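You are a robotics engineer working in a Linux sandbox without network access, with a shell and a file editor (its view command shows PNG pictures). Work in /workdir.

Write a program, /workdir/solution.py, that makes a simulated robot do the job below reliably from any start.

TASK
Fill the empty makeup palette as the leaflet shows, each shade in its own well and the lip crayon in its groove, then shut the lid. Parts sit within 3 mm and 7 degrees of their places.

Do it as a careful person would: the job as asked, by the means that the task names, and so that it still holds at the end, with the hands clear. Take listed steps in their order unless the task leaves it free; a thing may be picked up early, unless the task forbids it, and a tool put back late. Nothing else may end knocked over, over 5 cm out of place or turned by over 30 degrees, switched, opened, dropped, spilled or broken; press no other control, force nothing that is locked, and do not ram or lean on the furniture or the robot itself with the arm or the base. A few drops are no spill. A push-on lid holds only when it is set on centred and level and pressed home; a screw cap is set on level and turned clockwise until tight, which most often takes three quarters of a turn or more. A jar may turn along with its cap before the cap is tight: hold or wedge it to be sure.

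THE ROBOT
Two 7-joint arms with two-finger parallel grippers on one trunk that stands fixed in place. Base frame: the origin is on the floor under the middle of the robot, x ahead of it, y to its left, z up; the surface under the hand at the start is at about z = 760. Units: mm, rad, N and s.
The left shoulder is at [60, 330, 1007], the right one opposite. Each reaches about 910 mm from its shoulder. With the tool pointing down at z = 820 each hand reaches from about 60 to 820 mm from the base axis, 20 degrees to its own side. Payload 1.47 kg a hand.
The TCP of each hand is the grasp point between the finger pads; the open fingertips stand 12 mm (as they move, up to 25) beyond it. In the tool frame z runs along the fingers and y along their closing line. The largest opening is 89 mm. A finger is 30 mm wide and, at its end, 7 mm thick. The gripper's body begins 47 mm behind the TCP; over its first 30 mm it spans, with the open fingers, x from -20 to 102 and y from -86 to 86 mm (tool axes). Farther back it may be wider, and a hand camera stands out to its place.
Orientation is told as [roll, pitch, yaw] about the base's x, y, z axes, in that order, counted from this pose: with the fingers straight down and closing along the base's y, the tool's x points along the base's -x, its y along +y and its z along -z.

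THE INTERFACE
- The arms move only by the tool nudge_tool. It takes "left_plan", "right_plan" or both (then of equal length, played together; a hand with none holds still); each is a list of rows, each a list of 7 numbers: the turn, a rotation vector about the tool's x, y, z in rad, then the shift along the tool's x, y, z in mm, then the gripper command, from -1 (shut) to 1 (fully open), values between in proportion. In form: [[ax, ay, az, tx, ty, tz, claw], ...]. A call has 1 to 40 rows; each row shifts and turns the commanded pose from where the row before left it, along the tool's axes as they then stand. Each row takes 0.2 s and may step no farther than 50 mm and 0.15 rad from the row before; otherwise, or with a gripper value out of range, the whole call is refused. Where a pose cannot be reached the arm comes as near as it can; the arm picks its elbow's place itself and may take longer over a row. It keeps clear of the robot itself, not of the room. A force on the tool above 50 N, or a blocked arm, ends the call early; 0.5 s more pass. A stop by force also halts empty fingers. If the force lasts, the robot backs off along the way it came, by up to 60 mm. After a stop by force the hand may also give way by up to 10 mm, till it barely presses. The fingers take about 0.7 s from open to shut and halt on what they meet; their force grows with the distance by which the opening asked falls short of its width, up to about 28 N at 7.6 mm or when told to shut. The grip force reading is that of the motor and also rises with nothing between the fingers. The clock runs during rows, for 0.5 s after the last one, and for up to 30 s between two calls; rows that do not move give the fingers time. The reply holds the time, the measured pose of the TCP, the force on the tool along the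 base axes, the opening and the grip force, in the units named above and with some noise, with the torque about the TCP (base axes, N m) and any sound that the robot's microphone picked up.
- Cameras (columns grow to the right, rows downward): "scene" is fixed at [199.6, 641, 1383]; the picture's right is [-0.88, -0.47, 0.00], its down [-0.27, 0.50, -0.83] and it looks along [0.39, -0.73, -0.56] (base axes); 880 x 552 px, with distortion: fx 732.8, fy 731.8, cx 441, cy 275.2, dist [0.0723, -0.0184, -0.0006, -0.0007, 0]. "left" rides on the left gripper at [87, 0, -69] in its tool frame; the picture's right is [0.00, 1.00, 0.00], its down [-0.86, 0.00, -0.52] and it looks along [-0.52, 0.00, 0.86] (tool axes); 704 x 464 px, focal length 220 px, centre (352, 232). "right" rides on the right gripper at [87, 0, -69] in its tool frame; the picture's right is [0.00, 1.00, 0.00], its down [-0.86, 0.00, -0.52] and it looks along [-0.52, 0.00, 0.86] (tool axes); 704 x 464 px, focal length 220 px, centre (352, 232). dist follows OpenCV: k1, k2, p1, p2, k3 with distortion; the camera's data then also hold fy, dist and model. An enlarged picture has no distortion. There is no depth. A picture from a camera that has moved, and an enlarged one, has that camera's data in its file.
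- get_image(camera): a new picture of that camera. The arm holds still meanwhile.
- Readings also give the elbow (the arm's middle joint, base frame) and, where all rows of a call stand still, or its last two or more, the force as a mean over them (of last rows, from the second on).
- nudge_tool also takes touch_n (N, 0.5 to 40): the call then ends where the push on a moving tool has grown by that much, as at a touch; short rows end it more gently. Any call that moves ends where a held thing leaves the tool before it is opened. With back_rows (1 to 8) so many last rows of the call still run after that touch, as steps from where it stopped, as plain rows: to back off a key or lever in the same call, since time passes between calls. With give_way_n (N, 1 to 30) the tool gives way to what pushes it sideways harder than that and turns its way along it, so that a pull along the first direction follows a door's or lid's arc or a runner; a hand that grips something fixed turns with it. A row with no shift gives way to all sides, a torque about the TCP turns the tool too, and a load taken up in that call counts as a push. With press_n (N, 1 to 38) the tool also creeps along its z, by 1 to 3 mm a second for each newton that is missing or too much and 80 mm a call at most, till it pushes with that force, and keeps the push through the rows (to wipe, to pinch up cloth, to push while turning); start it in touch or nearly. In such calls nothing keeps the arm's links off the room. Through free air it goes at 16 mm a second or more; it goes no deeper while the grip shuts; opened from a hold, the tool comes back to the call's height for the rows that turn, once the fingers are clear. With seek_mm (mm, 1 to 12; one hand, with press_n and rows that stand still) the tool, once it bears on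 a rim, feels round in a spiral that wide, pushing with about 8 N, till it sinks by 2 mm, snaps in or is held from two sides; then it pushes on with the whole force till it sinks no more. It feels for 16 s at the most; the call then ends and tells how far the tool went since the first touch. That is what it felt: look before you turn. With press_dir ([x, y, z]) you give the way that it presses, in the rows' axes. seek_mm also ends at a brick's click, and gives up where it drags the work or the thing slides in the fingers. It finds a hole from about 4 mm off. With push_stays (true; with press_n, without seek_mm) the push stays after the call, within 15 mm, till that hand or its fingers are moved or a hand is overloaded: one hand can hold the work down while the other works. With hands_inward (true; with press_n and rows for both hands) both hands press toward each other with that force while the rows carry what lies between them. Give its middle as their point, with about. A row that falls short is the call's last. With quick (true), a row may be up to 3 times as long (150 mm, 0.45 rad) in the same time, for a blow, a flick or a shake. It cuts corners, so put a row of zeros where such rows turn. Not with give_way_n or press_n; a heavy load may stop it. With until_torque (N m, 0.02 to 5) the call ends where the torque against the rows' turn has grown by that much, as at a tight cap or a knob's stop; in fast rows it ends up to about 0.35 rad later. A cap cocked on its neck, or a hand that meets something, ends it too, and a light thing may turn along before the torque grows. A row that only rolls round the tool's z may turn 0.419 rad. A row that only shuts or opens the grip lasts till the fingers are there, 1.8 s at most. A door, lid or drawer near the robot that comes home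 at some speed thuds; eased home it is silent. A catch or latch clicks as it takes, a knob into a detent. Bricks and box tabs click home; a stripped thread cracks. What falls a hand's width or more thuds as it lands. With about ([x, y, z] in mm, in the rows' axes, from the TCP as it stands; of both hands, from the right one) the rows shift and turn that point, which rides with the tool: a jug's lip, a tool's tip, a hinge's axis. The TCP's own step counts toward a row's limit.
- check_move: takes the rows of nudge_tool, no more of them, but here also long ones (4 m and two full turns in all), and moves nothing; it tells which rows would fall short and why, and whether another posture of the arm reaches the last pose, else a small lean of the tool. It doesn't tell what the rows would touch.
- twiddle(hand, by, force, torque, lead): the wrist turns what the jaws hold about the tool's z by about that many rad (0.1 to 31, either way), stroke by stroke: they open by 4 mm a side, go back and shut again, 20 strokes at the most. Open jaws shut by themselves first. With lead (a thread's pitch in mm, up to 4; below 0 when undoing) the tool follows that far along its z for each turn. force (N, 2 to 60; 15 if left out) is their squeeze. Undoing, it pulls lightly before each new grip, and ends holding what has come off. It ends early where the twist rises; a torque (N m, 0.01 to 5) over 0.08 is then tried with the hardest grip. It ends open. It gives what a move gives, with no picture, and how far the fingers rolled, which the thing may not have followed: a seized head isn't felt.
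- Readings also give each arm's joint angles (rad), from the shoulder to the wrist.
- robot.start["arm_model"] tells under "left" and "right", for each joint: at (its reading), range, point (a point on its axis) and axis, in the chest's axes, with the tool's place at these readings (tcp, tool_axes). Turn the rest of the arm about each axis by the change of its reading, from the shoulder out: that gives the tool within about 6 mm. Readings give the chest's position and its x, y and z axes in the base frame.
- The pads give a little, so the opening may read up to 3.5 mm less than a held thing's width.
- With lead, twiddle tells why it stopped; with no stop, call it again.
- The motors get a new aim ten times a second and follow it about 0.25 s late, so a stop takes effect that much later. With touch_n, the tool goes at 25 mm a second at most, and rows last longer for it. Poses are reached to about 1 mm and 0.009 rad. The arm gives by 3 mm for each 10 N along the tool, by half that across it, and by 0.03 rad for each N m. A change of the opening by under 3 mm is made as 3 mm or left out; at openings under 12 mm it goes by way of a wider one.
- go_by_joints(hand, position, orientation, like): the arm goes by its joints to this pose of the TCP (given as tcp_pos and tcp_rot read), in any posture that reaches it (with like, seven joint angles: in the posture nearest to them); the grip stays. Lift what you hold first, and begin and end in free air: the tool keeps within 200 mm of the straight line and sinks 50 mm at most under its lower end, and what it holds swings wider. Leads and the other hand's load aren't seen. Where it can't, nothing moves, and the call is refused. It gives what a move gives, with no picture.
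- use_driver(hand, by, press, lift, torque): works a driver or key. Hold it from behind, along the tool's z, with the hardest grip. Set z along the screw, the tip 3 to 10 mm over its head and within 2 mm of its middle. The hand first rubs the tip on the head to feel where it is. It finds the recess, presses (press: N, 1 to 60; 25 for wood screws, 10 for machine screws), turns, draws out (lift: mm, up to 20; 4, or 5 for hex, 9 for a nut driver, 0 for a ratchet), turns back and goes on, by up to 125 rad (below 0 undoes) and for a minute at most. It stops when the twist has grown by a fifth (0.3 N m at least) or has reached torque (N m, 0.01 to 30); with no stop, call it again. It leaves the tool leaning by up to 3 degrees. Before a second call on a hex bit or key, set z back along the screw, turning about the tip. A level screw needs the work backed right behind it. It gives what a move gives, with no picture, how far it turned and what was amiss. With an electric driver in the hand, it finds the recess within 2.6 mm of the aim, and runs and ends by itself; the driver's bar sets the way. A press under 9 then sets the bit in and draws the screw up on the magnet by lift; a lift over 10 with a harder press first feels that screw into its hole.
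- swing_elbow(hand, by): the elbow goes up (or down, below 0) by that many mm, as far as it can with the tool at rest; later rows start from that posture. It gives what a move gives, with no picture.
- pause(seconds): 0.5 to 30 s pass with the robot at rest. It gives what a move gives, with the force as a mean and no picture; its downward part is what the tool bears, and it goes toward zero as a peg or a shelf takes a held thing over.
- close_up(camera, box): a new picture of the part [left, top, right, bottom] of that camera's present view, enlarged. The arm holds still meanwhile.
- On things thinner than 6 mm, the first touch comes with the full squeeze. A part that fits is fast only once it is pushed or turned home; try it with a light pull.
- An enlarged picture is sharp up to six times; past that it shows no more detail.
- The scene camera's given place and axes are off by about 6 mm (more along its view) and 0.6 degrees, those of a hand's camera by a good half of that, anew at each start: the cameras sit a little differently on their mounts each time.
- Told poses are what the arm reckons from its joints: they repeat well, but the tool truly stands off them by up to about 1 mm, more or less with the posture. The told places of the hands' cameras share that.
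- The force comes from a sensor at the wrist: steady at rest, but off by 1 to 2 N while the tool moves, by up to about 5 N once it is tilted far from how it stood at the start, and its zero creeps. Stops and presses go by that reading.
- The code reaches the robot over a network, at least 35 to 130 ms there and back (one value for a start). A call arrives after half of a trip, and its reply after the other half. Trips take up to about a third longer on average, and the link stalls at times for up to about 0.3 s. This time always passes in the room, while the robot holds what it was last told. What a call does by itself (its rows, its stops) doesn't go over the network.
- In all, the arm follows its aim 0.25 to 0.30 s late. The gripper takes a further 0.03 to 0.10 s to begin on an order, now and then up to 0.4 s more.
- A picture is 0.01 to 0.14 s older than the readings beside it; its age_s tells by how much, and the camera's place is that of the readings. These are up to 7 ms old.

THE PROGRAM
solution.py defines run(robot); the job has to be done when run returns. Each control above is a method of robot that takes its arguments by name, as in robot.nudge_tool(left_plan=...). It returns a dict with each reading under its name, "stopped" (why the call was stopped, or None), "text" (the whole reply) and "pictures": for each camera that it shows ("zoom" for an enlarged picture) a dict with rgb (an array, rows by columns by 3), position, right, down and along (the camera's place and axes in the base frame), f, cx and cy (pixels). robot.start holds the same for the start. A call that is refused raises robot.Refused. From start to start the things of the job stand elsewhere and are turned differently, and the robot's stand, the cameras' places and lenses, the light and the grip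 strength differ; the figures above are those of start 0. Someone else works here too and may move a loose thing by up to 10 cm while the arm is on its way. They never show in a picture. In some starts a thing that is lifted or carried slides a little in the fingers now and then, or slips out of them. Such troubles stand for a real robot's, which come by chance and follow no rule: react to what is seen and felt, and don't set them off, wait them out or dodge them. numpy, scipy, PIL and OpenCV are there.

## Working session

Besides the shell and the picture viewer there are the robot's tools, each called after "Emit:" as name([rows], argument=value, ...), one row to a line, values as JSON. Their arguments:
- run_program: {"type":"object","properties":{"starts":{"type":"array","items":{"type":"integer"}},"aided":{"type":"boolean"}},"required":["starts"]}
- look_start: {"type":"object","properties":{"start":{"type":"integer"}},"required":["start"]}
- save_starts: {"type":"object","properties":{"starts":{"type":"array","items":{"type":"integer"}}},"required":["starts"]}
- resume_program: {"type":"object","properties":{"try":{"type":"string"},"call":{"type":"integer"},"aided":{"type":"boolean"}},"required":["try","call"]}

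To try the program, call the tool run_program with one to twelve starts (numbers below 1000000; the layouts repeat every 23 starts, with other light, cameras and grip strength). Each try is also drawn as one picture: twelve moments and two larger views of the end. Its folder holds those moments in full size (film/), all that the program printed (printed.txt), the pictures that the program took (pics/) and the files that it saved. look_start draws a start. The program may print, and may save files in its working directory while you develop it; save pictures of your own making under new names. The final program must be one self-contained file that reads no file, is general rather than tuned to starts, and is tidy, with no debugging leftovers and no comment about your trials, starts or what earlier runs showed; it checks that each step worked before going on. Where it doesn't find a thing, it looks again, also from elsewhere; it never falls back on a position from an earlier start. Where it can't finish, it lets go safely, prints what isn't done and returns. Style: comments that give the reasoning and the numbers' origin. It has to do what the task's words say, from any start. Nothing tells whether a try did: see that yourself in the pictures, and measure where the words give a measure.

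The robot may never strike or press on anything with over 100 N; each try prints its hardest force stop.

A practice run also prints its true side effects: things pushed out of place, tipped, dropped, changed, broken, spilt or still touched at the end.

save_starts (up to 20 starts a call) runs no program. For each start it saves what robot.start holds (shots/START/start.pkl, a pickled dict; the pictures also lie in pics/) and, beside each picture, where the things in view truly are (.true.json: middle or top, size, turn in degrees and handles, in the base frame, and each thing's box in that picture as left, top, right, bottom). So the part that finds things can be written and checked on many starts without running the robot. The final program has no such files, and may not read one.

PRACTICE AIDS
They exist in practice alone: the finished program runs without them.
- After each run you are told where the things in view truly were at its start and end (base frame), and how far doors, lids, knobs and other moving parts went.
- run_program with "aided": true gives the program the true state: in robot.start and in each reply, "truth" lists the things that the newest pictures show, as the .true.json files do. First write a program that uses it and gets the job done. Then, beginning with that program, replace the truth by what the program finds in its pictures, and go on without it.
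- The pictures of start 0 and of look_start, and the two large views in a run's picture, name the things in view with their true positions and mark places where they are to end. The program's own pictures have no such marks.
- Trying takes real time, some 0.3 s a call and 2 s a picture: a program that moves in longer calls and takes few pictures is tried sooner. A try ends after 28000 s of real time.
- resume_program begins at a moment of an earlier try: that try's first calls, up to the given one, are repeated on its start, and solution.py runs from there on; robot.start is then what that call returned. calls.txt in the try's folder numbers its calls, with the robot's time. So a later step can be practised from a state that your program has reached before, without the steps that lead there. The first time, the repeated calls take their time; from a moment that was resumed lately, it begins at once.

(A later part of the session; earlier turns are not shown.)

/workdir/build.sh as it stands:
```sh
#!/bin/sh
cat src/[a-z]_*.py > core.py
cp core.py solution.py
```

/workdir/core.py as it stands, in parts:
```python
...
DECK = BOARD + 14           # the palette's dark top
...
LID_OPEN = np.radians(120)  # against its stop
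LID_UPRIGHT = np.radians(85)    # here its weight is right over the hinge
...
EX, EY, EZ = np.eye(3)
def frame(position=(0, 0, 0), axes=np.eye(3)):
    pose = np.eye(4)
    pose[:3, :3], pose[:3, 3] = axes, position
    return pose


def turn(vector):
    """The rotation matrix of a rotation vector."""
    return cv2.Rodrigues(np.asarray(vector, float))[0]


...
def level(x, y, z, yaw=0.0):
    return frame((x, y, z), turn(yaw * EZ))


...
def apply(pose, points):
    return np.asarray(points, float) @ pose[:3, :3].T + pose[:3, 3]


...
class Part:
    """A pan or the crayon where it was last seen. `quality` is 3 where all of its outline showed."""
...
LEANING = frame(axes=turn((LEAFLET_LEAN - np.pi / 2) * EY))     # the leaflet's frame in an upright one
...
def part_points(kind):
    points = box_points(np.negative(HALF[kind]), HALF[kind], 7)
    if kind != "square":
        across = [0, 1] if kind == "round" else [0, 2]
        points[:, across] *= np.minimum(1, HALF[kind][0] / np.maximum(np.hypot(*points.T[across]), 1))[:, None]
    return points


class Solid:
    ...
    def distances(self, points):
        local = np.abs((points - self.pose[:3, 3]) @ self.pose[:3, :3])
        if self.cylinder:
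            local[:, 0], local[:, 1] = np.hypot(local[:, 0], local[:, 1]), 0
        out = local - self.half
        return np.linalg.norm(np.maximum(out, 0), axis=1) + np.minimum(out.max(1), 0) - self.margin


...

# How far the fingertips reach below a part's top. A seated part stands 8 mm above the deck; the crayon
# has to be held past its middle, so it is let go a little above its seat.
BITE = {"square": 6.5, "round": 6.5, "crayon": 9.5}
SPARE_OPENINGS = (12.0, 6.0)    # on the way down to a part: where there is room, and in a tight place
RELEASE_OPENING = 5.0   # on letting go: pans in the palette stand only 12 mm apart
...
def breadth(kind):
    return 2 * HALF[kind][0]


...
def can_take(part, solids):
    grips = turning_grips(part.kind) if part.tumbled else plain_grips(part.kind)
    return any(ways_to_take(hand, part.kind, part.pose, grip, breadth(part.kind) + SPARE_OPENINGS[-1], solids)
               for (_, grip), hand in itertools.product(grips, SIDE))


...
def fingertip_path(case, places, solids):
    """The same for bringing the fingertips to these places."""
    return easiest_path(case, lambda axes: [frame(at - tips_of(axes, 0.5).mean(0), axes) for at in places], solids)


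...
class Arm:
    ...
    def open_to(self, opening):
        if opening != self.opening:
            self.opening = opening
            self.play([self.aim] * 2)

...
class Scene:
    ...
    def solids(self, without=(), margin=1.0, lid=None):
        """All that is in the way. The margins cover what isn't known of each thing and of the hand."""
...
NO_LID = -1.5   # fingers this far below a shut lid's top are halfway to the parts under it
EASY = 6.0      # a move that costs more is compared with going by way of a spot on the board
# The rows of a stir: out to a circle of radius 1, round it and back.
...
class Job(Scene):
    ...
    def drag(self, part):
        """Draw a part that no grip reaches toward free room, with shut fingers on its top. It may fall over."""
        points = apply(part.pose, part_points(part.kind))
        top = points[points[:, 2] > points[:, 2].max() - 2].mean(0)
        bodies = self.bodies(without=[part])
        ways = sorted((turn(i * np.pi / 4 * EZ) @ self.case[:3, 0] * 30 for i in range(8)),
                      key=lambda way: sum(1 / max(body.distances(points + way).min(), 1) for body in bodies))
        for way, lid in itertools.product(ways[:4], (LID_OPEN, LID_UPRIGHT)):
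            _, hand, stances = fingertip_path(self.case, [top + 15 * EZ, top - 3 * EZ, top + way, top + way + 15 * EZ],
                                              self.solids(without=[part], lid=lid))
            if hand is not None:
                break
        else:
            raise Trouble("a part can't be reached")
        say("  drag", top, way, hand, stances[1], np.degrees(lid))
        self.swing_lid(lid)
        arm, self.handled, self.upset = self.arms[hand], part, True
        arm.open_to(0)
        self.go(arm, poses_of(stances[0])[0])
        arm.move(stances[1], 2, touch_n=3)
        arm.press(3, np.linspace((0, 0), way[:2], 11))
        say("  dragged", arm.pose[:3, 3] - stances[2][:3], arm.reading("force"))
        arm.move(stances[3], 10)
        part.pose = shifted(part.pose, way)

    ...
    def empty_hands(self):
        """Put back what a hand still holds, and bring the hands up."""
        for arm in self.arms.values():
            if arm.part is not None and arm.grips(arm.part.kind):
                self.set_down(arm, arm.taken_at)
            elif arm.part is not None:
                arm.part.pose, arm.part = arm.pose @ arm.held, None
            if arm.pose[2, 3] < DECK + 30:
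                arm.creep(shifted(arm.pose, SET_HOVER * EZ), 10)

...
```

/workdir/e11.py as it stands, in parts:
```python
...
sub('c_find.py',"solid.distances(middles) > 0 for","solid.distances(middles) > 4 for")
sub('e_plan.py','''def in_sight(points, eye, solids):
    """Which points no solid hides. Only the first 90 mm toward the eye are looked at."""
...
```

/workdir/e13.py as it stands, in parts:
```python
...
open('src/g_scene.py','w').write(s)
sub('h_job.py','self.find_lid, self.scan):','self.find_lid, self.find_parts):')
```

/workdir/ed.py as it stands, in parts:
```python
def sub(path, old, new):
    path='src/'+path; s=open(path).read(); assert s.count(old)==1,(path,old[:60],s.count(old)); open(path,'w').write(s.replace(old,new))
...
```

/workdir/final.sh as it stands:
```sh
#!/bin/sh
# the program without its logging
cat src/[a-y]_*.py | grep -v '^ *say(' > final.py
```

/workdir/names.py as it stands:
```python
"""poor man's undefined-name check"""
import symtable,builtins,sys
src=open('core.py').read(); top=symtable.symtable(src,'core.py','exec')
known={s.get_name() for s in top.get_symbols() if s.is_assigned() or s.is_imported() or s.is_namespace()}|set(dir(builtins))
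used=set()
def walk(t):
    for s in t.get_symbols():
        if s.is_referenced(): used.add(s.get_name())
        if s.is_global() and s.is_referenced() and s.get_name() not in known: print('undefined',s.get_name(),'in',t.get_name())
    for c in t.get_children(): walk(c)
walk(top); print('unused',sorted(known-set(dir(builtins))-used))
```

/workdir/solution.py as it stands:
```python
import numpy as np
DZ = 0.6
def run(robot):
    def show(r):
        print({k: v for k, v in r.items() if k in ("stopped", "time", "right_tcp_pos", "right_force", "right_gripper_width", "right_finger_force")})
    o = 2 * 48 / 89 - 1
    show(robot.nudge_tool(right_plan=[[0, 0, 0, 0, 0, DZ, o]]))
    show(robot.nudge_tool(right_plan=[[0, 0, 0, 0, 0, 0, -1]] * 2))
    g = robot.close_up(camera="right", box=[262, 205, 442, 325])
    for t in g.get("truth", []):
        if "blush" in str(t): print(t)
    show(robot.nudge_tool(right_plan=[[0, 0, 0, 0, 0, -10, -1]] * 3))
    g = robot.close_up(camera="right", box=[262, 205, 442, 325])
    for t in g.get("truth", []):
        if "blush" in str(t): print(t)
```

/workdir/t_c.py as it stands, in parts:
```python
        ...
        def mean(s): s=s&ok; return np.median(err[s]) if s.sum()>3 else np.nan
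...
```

```bash
cd /workdir && python3 - <<'EOF'
import glob, re, numpy as np
np.set_printoptions(suppress=True, precision=2, linewidth=200)
rows=[]
for f in sorted(glob.glob('runs/0[3-6]*/say.txt')):
    w=None; first=False
    for l in open(f):
        if l.startswith('well'): w=int(l.split()[1])
        if l.startswith('  take'): first=True
        if l.startswith('  held') and first and w is not None:
            first=False
            v=[float(x) for x in re.findall(r'-?\d+\.\d*', l)]
            if len(v)>=6: rows.append((w,*v[:6],f))
A=np.array([r[:7] for r in rows])
for name,m in (('square',A[:,0]<8),('round',(A[:,0]==8)|(A[:,0]==9)),('crayon',A[:,0]==10)):
    z=A[m,3]
    print(name,len(z),'z pct',np.percentile(z,[0,0.5,2,10,50,90,98,99.5,100]))
    print('   y',np.percentile(A[m,2],[0,0.5,2,10,50,90,98,99.5,100]),' rx',np.percentile(A[m,4],[0,0.5,2,10,50,90,98,99.5,100]))
for r in rows:
    if abs(r[3])>2 or abs(r[2])>3 or abs(r[4])>4: print(r)
EOF
cat runs/0[3-6]*/say.txt | grep -E "^   in " | python3 -c "
import sys,re,numpy as np
np.set_printoptions(suppress=True, precision=2, linewidth=200)
A=np.array([[float(x) for x in re.findall(r'-?\d+\.\d*',l)][:4] for l in sys.stdin if 'drop' in l])
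print(len(A))
for lo,hi in ((0,0.01),(0.01,1),(1,2),(2,3),(3,6)):
    m=(A[:,3]>=lo)&(A[:,3]<hi); print(lo,hi,m.sum(), np.histogram(A[m,2],bins=[-9,-1,0,1,2,2.5,3,3.5,4,5,9])[0])
"
```

```text
square 409 z pct [-4.19 -3.48 -2.04 -1.01 -0.09  0.83  1.74  2.56  3.6 ]
   y [-1.98 -1.8  -1.35 -0.7   0.08  0.89  1.37  2.19  2.83]  rx [-6.92 -3.96 -3.4  -1.75  0.13  1.01  1.88  2.81  4.91]
round 96 z pct [-1.04 -0.98 -0.86 -0.54 -0.01  1.08  2.46  2.67  2.74]
   y [-1.73 -1.73 -1.68 -0.57  0.15  0.97  1.86  2.38  2.46]  rx [-1.9  -1.11 -0.2   0.01  0.46  0.84  0.97  1.03  1.08]
crayon 51 z pct [-2.79 -2.31 -0.85 -0.57  0.43  1.4   2.    2.5   2.66]
   y [-1.25 -1.2  -1.06 -0.79 -0.05  0.75  1.44  1.57  1.61]  rx [-0.4  -0.38 -0.32 -0.18  0.05  0.39  0.89  1.27  1.4 ]
(6, -0.11, -1.81, 0.32, -6.92, 0.08, 0.13, 'runs/030_start17/say.txt')
(2, 0.09, -0.15, -3.33, 1.47, 0.07, 0.13, 'runs/030_start18/say.txt')
(8, 0.16, 0.35, 2.6, 0.53, 0.08, -0.0, 'runs/030_start18/say.txt')
(10, 0.43, 1.44, -2.79, -0.25, -0.0, 1.25, 'runs/030_start18/say.txt')
(6, 0.08, 1.35, -4.19, 0.01, -0.04, 0.24, 'runs/037_start57/say.txt')
(1, 0.16, 1.03, -2.78, -3.44, 0.1, -0.12, 'runs/051_start72/say.txt')
(10, 0.52, -0.79, 2.66, 0.61, -0.0, 0.22, 'runs/051_start73/say.txt')
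(4, -0.02, 0.3, -3.07, 4.91, -0.15, -0.23, 'runs/054_start70/say.txt')
(6, -0.06, 1.37, -2.8, 0.53, 0.1, 0.03, 'runs/054_start72/say.txt')
(8, 0.23, -0.32, 2.74, 0.95, 0.01, -0.0, 'runs/054_start73/say.txt')
(9, 0.25, 0.18, 2.44, 0.73, 0.09, 0.0, 'runs/054_start73/say.txt')
(5, -0.58, -1.57, 3.6, 2.19, -0.06, -0.02, 'runs/059_start103/say.txt')
(7, 0.1, 0.46, 2.73, 0.38, -0.06, 0.13, 'runs/059_start103/say.txt')
(8, 0.04, -0.4, 2.38, 0.28, -0.18, 0.0, 'runs/059_start104/say.txt')
(0, 0.15, 0.72, -3.76, 2.61, -0.11, 0.46, 'runs/060_start105/say.txt')
(0, -0.34, 0.03, -2.05, 0.85, 0.1, -0.08, 'runs/060_start106/say.txt')
(1, -0.05, 0.73, -2.71, -0.92, 0.17, -0.02, 'runs/063_start205/say.txt')
(3, 0.18, -0.44, 0.0, -4.22, 0.1, 0.05, 'runs/063_start205/say.txt')
(1, 0.38, 0.39, -3.49, 1.8, 0.15, -0.22, 'runs/064_start101/say.txt')
(2, 0.74, 1.46, 2.58, -2.35, 0.8, -0.82, 'runs/064_start101/say.txt')
548
0 0.01 429 [  0  86 162   6   1   4   5  29 116  19]
0.01 1 51 [ 0  6 31  1  0  0  1  2  5  4]
1 2 26 [0 0 6 9 3 0 0 1 2 2]
2 3 22 [0 0 0 4 5 8 2 3 0 0]
3 6 20 [0 0 0 0 3 4 4 1 4 4]
```

```bash
cd /workdir && cp -r src src_v64 && cat ed.py && python3 - <<'EOF'
from ed import sub
sub('e_plan.py', '''# How far the fingertips reach below a part's top. A seated part stands 8 mm above the deck; the crayon
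# has to be held past its middle, so it is let go a little above its seat.
BITE = {"square": 6.5, "round": 6.5, "crayon": 9.5}
''', '''# How far the fingertips reach below a part's top. The pads need 3 mm to hold, a lean takes off up to 3 and
# errors 2; the crayon has to be held past its middle. A seated part stands only 8 mm above the deck, so
# each is let go a little above its seat.
BITE = {"square": 8.0, "round": 8.5, "crayon": 9.5}
''')
sub('h_job.py', "EASY = 6.0 ", "EASY = 7.0 ")
sub('h_job.py', '''        top = points[points[:, 2] > points[:, 2].max() - 2].mean(0)
''', '''        # Its highest edge, or the middle of its upper side where that edge lies too near the lid.
        tops = [points[points[:, 2] > points[:, 2].max() - depth].mean(0) for depth in (2, 8)]
''')
sub('h_job.py', "for way, lid in itertools.product(ways[:4], (LID_OPEN, LID_UPRIGHT)):", "for top, way, lid in itertools.product(tops, ways[:4], (LID_OPEN, LID_UPRIGHT)):")
sub('h_job.py', '''            elif arm.part is not None:
                arm.part.pose, arm.part = arm.pose @ arm.held, None
''', '''            elif arm.part is not None:
                arm.open_to(breadth(arm.part.kind) + RELEASE_OPENING)   # they may have caught it again as it landed
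                arm.part.pose, arm.part = arm.pose @ arm.held, None
''')
EOF
./build.sh && cat > t_drag.py <<'EOF'
from core import *
import time
np.set_printoptions(suppress=True, precision=2, linewidth=200)
s = Scene.__new__(Job)
s.case = level(587.7, 29.7, DECK); s.lid = LID_OPEN; s.leaflet = level(587.7+148.4, 29.7-76, DECK+42) @ LEANING
s.seated = {0: None}
for yaw in (64, 20, 0):
  for ax in (0, 60, -60):
    pose = frame((646.1, 88.8, 789.3), turn(np.radians(-11)*turn(np.radians(ax)*EZ)@EY) @ turn(np.radians(yaw)*EZ) @ turn(np.pi*EX))
    part = Part("square", pose, (1,1,1), 0); s.loose = [part]
    points = apply(part.pose, part_points(part.kind))
    tops = [points[points[:, 2] > points[:, 2].max() - depth].mean(0) for depth in (2, 8)]
    bodies = s.bodies(without=[part])
    ways = sorted((turn(i * np.pi / 4 * EZ) @ s.case[:3, 0] * 30 for i in range(8)), key=lambda way: sum(1 / max(body.distances(points + way).min(), 1) for body in bodies))
    out=[]
    for top in tops:
        out.append((top, [fingertip_path(s.case, [top + 15 * EZ, top - 3 * EZ, top + way, top + way + 15 * EZ], s.solids(without=[part], lid=LID_OPEN))[1] for way in ways[:4]]))
    print(yaw, ax, can_take(part, s.solids(without=[part])), out, np.array(ways[:4])[:, :2].round().tolist())
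EOF
python3 t_drag.py
```

```text
def sub(path, old, new):
    path='src/'+path; s=open(path).read(); assert s.count(old)==1,(path,old[:60],s.count(old)); open(path,'w').write(s.replace(old,new))
def block(path, start, end, new):
    path='src/'+path; s=open(path).read(); a=s.index(start); b=s.index(end,a+1); open(path,'w').write(s[:a]+new+s[b:])
64 0 False [(array([659.68,  90.29, 799.07]), [None, None, None, None]), (array([646.54,  89.15, 795.8 ]), ['left', None, 'left', 'left'])] [[-21.0, -21.0], [30.0, 0.0], [-0.0, -30.0], [-30.0, 0.0]]
64 60 True [(array([650.58,  98.24, 798.46]), ['left', 'left', None, 'left']), (array([646.45,  89.7 , 795.6 ]), ['left', 'left', None, 'left'])] [[-21.0, -21.0], [-0.0, -30.0], [30.0, 0.0], [-30.0, 0.0]]
64 -60 False [(array([651.75,  77.03, 798.96]), ['left', None, None, 'left']), (array([645.93,  88.55, 795.91]), ['left', None, None, 'left'])] [[-21.0, -21.0], [30.0, 0.0], [21.0, -21.0], [-0.0, -30.0]]
20 0 False [(array([657.76,  90.43, 798.7 ]), [None, None, None, None]), (array([646.5 ,  88.28, 795.79]), ['left', None, 'left', 'left'])] [[-21.0, -21.0], [30.0, 0.0], [-0.0, -30.0], [-30.0, 0.0]]
20 60 False [(array([651.86, 101.5 , 799.13]), ['left', None, None, 'left']), (array([646.32,  89.52, 796.01]), ['left', None, None, 'left'])] [[-21.0, -21.0], [21.0, -21.0], [30.0, 0.0], [-0.0, -30.0]]
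20 -60 False [(array([650.8 ,  79.09, 798.52]), ['left', 'left', None, 'left']), (array([646.63,  87.76, 795.5 ]), ['left', 'left', None, 'left'])] [[-21.0, -21.0], [-0.0, -30.0], [30.0, 0.0], [-30.0, 0.0]]
0 0 False [(array([656.54,  88.8 , 798.46]), [None, None, None, None]), (array([647.06,  88.8 , 795.6 ]), ['left', None, 'left', 'left'])] [[-21.0, -21.0], [30.0, 0.0], [-0.0, -30.0], [-30.0, 0.0]]
0 60 False [(array([654.3 ,  98.98, 798.94]), [None, None, None, None]), (array([646.47,  88.71, 795.9 ]), ['left', None, 'left', 'left'])] [[-21.0, -21.0], [30.0, 0.0], [-0.0, -30.0], [-30.0, 0.0]]
0 -60 False [(array([654.3 ,  78.62, 798.94]), [None, None, None, None]), (array([646.47,  88.89, 795.9 ]), ['left', None, 'left', 'left'])] [[-21.0, -21.0], [30.0, 0.0], [-0.0, -30.0], [-30.0, 0.0]]
```

```bash
cd /workdir && cat mk_res2.py; awk '$2>455 && $2<475' runs/064_start102/calls.txt; awk '$2>590 && $2<602' runs/064_start102/calls.txt
```

```text
"""solution.py that goes on with the job from the middle of a run: run prefix, seated wells"""
import sys
from lg import *
r=Run(sys.argv[1]); sc=scene_of(r); seated=eval(sys.argv[2]); stop=int(sys.argv[3])
mounts={x['view']['hand']:x['view']['mount'].tolist() for x in r.log if x['view']}
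open('solution.py','w').write(open('core.py').read()+f'''

def _run(robot):
    pics = {{}}
    for h in SIDE:
        got = robot.get_image(camera=h); pics.update(got["pictures"])
    class R:
        start = dict(robot.pause(seconds=0.5), pictures=pics)
        def __getattr__(s, k): return getattr(robot, k)
    job = Job(R()); job.case = np.array({sc.case.tolist()}); job.leaflet = np.array({sc.leaflet.tolist()})
    job.seated = {{w: Part(WELLS[w][0], seat_of(job.case, w), np.full(3, 255.), 3) for w in {seated}}}
    for h, m in {mounts}.items():
        job.arms[h].mount = np.array(m); job.arms[h].opening = job.arms[h].width
    job.empty_hands()
    t0, overlook = R.start["time"], job.overlook
    def capped(*a, **k):
        if max(arm.reply["time"] for arm in job.arms.values()) > t0 + 1200: raise SystemExit
        return overlook(*a, **k)
    job.overlook = capped
    for step in (job.find_case, job.read_leaflet, job.find_lid, lambda: job.scan(job.case[:3, 3])):
        job.persist(step)
    print(job.persist(lambda: {stop} in job.seated or job.fill({stop}), lambda: {stop} in job.seated, tries=8))
''')
282 455.5 s nudge_tool
283 456.7 s nudge_tool
284 458.1 s nudge_tool
285 460.1 s nudge_tool
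286 461.4 s nudge_tool
287 461.4 s close_up
288 464.8 s nudge_tool
289 465.9 s swing_elbow
290 469.1 s nudge_tool
291 469.2 s close_up
292 472.5 s nudge_tool
293 473.7 s nudge_tool
294 474.9 s nudge_tool
352 592.0 s nudge_tool
353 592.0 s close_up
354 594.9 s nudge_tool
355 598.3 s nudge_tool
356 598.4 s close_up
```

```bash
cd /workdir && python3 mk_res2.py 064_start102 "[0]" 1 && tail -25 solution.py | cut -c1-160
```

```text
        _run(robot)
    finally:
        pickle.dump(LOG, open("dump.pkl", "wb"))


def _run(robot):
    pics = {}
    for h in SIDE:
        got = robot.get_image(camera=h); pics.update(got["pictures"])
    class R:
        start = dict(robot.pause(seconds=0.5), pictures=pics)
        def __getattr__(s, k): return getattr(robot, k)
    job = Job(R()); job.case = np.array([[0.9999983169597485, -0.0018346873494408372, 0.0, 587.7026686939663], [0.0018346873494408372, 0.9999983169597486, 0.0, 
    job.seated = {w: Part(WELLS[w][0], seat_of(job.case, w), np.full(3, 255.), 3) for w in [0]}
    for h, m in {'left': [[0.9999969706362767, 0.00012880163817972177, 0.0024580741256995864, -1.1169437601187684], [-0.00012728970835255757, 0.9999998026423991
        job.arms[h].mount = np.array(m); job.arms[h].opening = job.arms[h].width
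    job.empty_hands()
    t0, overlook = R.start["time"], job.overlook
    def capped(*a, **k):
        if max(arm.reply["time"] for arm in job.arms.values()) > t0 + 1200: raise SystemExit
        return overlook(*a, **k)
    job.overlook = capped
    for step in (job.find_case, job.read_leaflet, job.find_lid, lambda: job.scan(job.case[:3, 3])):
        job.persist(step)
    print(job.persist(lambda: 1 in job.seated or job.fill(1), lambda: 1 in job.seated, tries=8))
```

Emit:
resume_program(try="064_start102", call=286, aided=true)

```text
start 102: the program crashed; ended at 472 s after 10 calls; force stops 0; side effects: none; picture: runs/068_start102/film.png
truly, at the start (base frame, mm): refill case middle [587.0, 30.0, 773.0], turned -90.0 degrees; eyeshadow refill middle [494.0, -21.0, 773.0], turned -92.0 degrees; eyeshadow refill middle [404.0, 59.0, 770.0], turned 89.0 degrees; eyeshadow refill middle [635.0, -163.0, 773.0], turned 124.0 degrees; eyeshadow refill middle [461.0, 228.0, 773.0], turned -169.0 degrees; eyeshadow refill middle [659.0, -239.0, 773.0], turned 74.0 degrees; eyeshadow refill middle [668.0, 201.0, 773.0], turned 13.0 degrees; eyeshadow refill middle [518.0, 284.0, 773.0], turned 27.0 degrees; eyeshadow refill middle [508.0, -229.0, 773.0], turned -61.0 degrees; blush refill middle [409.0, 222.0, 771.0], turned -76.0 degrees; blush refill middle [434.0, -138.0, 773.0], turned 124.0 degrees; lip crayon middle [457.0, 120.0, 773.0], turned 81.0 degrees; project board middle [552.0, 30.0, 765.0], turned -90.0 degrees; refill case lid middle [696.0, 30.0, 833.0], turned to 120.0 degrees (shut 0.0, open 120.0)
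truly, at the end (base frame, mm): refill case middle [587.0, 30.0, 773.0], turned -90.0 degrees; eyeshadow refill middle [621.0, 118.0, 781.0], turned -90.0 degrees; eyeshadow refill middle [646.0, 89.0, 790.0], turned 64.0 degrees; eyeshadow refill middle [635.0, -163.0, 773.0], turned 124.0 degrees; eyeshadow refill middle [461.0, 228.0, 773.0], turned -169.0 degrees; eyeshadow refill middle [659.0, -239.0, 773.0], turned 74.0 degrees; eyeshadow refill middle [668.0, 201.0, 773.0], turned 13.0 degrees; eyeshadow refill middle [518.0, 284.0, 773.0], turned 27.0 degrees; eyeshadow refill middle [508.0, -229.0, 773.0], turned -61.0 degrees; blush refill middle [408.0, 222.0, 771.0], turned -76.0 degrees; blush refill middle [434.0, -138.0, 773.0], turned 124.0 degrees; lip crayon middle [457.0, 120.0, 773.0], turned 81.0 degrees; refill case lid middle [696.0, 30.0, 833.0], turned to 120.0 degrees (shut 0.0, open 120.0); project board middle [552.0, 30.0, 765.0], turned -90.0 degrees; bangle middle [583.0, 404.0, 765.0], turned -125.0 degrees; palette leaflet middle [800.0, 105.0, 893.0], turned -90.0 degrees
truly, parts that move: refill case lid turns from 0 (shut) to 120 (open) degrees: 120 at the start, 120 to 120 on the way, 120 at the end; palette lid turns from 0 (shut) to 135 (open) degrees: -0 at the start, -0 to -0 on the way, -0 at the end; mirror light knob turns from 0 (shut) to 120 (open) degrees: 0 at the start, 0 to 0 on the way, 0 at the end; mirror head turns from 0 (shut) to 180 (open) degrees: 0 at the start, 0 to 0 on the way, 0 at the end
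Traceback (most recent call last):
  File "solution.py", line 2260, in run
    _run(robot)
    ~~~~^^^^^^^
  File "solution.py", line 2283, in _run
    job.persist(step)
    ~~~~~~~~~~~^^^^^^
  File "solution.py", line 2141, in persist
    step()
    ~~~~^^
  File "solution.py", line 1536, in read_leaflet
    self.shades = [shade(colour * self.light) for colour in colours] + [np.zeros(2)]
                         ~~~~~~~^~~~~~~~~~~~
TypeError: unsupported operand type(s) for *: 'float' and 'NoneType'
```

```bash
cd /workdir && sed -i 's/^    job.empty_hands()$/    job.light = np.ones(3); job.empty_hands()/' mk_res2.py && python3 mk_res2.py 064_start102 "[0]" 1 && grep -n "job.light" solution.py
```

```text
2276:    job.light = np.ones(3); job.empty_hands()
```

Emit:
resume_program(try="064_start102", call=286, aided=true)

```text
start 102: the program ran to its end; ended at 829 s after 211 calls; force stops 0; side effects: none; picture: runs/069_start102/film.png
truly, at the start (base frame, mm): refill case middle [587.0, 30.0, 773.0], turned -90.0 degrees; eyeshadow refill middle [494.0, -21.0, 773.0], turned -92.0 degrees; eyeshadow refill middle [404.0, 59.0, 770.0], turned 89.0 degrees; eyeshadow refill middle [635.0, -163.0, 773.0], turned 124.0 degrees; eyeshadow refill middle [461.0, 228.0, 773.0], turned -169.0 degrees; eyeshadow refill middle [659.0, -239.0, 773.0], turned 74.0 degrees; eyeshadow refill middle [668.0, 201.0, 773.0], turned 13.0 degrees; eyeshadow refill middle [518.0, 284.0, 773.0], turned 27.0 degrees; eyeshadow refill middle [508.0, -229.0, 773.0], turned -61.0 degrees; blush refill middle [409.0, 222.0, 771.0], turned -76.0 degrees; blush refill middle [434.0, -138.0, 773.0], turned 124.0 degrees; lip crayon middle [457.0, 120.0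, 773.0], turned 81.0 degrees; project board middle [552.0, 30.0, 765.0], turned -90.0 degrees; refill case lid middle [696.0, 30.0, 833.0], turned to 120.0 degrees (shut 0.0, open 120.0)
truly, at the end (base frame, mm): refill case middle [587.0, 30.0, 773.0], turned -90.0 degrees; eyeshadow refill middle [621.0, 118.0, 781.0], turned -90.0 degrees; eyeshadow refill middle [621.0, 76.0, 781.0], turned -90.0 degrees; eyeshadow refill middle [635.0, -163.0, 773.0], turned 124.0 degrees; eyeshadow refill middle [461.0, 228.0, 773.0], turned -169.0 degrees; eyeshadow refill middle [659.0, -239.0, 773.0], turned 74.0 degrees; eyeshadow refill middle [668.0, 201.0, 773.0], turned 13.0 degrees; eyeshadow refill middle [518.0, 284.0, 773.0], turned 27.0 degrees; eyeshadow refill middle [508.0, -229.0, 773.0], turned -61.0 degrees; blush refill middle [408.0, 222.0, 771.0], turned -76.0 degrees; blush refill middle [434.0, -138.0, 773.0], turned 124.0 degrees; lip crayon middle [457.0, 120.0, 773.0], turned 81.0 degrees; refill case lid middle [696.0, 30.0, 833.0], turned to 120.0 degrees (shut 0.0, open 120.0); project board middle [552.0, 30.0, 765.0], turned -90.0 degrees; palette leaflet middle [800.0, 105.0, 893.0], turned -90.0 degrees; mirror light knob middle [862.0, -221.0, 790.0], turned to 0.0 degrees (shut 0.0, open 120.0)
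truly, parts that move: refill case lid turns from 0 (shut) to 120 (open) degrees: 120 at the start, 120 to 120 on the way, 120 at the end; palette lid turns from 0 (shut) to 135 (open) degrees: -0 at the start, -0 to -0 on the way, -0 at the end; mirror light knob turns from 0 (shut) to 120 (open) degrees: 0 at the start, 0 to 0 on the way, 0 at the end
True
```

```bash
cd /workdir && cut -c1-190 runs/069_start102/say.txt | tail -32; diff -r src_v64 src; ./build.sh && python3 names.py; tail -3 solution.py
```

```text
  leaflet 0.94 [148.37 -76.53  41.48]
  lid seen 119.86 0.8
  round done {2: 0.14, 3: 0.05, 4: 0.11, 5: 0.06, 6: 0.11, 7: 0.07, 8: 0.09, 9: 0.04, 10: 0.0} 9
  likely square [([646.0, 89.0, 791.0], 0.89), ([578.0, 77.0, 779.0], 0.78), ([577.0, 118.0, 780.0], 0.78), ([625.0, -10.0, 778.0], 0.75), ([577.0, -9.0, 778.0], 0.74), ([528.0, 84.0, 792.0]
  tumbled 0.71 [645.96  88.78 789.33] 10.4
  top 169.6 [False, False]
well 1 [645.96  88.78 789.33] [ 0.11 -0.04] False 561.0 564.4
  drag [646.77  89.1  795.71] [-21.2  -21.22   0.  ] left [642.12  78.39 819.94   1.57  -0.18  -0.44] 120.0
  dragged [ 0.28 -0.67 -4.34] [0.6, 0.1, 0.3]
  lid seen 119.86 0.78
  tumbled 0.72 [638.81  78.65 788.04] 13.45
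  top 166.55 [False, False]
well 1 [638.81  78.65 788.04] [ 0.11 -0.04] False 617.9 621.1
  drag [640.29  79.2  795.17] [-21.18 -21.25   0.  ] left [640.29  79.2  816.43   0.     0.    -0.  ] 120.0
  dragged [ 0.79  0.24 -0.73] [0.9, 0.6, 2.9]
  lid seen 120.55 0.79
  tumbled 0.74 [625.06  65.73 786.82] 177.05
  top 177.05 [False, False]
well 1 [625.06  65.73 786.82] [ 0.11 -0.04] False 694.2 697.4
  direct inf None None
  roll 1 20.72 left [617.9   52.32 809.3    4.28   0.82  -0.41] [457.62 -28.18 797.1    4.71  -0.61   0.  ]
  down [0.38 0.08 0.5 ] [0.9, 0.7, 3.0]
  roll 0 20.65 right [458.09 -74.05 795.45  -1.57   0.96  -0.  ] [457.62 -36.18 797.1   -1.57  -0.61   0.  ]
  down [-0.22  0.68  0.5 ] [-0.3, 0.1, 0.1]
well 1 [457.33 -50.57 772.27] [ 0.11 -0.04] False 753.5 784.9
  direct 1.84 left 42.0
  take left [457.32 -49.19 772.56] change [-1.37 -0.02  0.31] [0.84 0.35 0.07] 3.0
  held [-0.01  0.39  0.46] [-1.34  0.12  0.11] 2.78
   case [-0.65  0.46 -0.1 ] [ 0.   -0.12  0.14]
   in [0.12 0.02 1.9 ] drop 1.48
   case [ 0.11 -1.68  0.  ] [0.2  0.09 0.12]
  seat 1 [-0.5  -0.08 -0.07] [-0.03 -0.03 -0.1 ] 3.0
diff -r src_v64/e_plan.py src/e_plan.py
199,201c199,202
< # How far the fingertips reach below a part's top. A seated part stands 8 mm above the deck; the crayon
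< # has to be held past its middle, so it is let go a little above its seat.
< BITE = {"square": 6.5, "round": 6.5, "crayon": 9.5}
---
> # How far the fingertips reach below a part's top. The pads need 3 mm to hold, a lean takes off up to 3 and
> # errors 2; the crayon has to be held past its middle. A seated part stands only 8 mm above the deck, so
> # each is let go a little above its seat.
> BITE = {"square": 8.0, "round": 8.5, "crayon": 9.5}
diff -r src_v64/h_job.py src/h_job.py
10c10
< EASY = 6.0      # a move that costs more is compared with going by way of a spot on the board
---
> EASY = 7.0      # a move that costs more is compared with going by way of a spot on the board
241c241,242
<         top = points[points[:, 2] > points[:, 2].max() - 2].mean(0)
---
>         # Its highest edge, or the middle of its upper side where that edge lies too near the lid.
>         tops = [points[points[:, 2] > points[:, 2].max() - depth].mean(0) for depth in (2, 8)]
245c246
<         for way, lid in itertools.product(ways[:4], (LID_OPEN, LID_UPRIGHT)):
---
>         for top, way, lid in itertools.product(tops, ways[:4], (LID_OPEN, LID_UPRIGHT)):
425a427
>                 arm.open_to(breadth(arm.part.kind) + RELEASE_OPENING)   # they may have caught it again as it landed
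unused []
        _run(robot)
    finally:
        pickle.dump(LOG, open("dump.pkl", "wb"))
```

```bash
cd /workdir && ./final.sh && cp final.py solution.py && awk 'length>120' final.py | wc -l && grep -n -E "say\(|open\(|pickle|truth" solution.py | head; python3 -m pyflakes solution.py 2>/dev/null | head; python3 -c "import solution" && wc -l solution.py
```

```text
0
2143 solution.py
```

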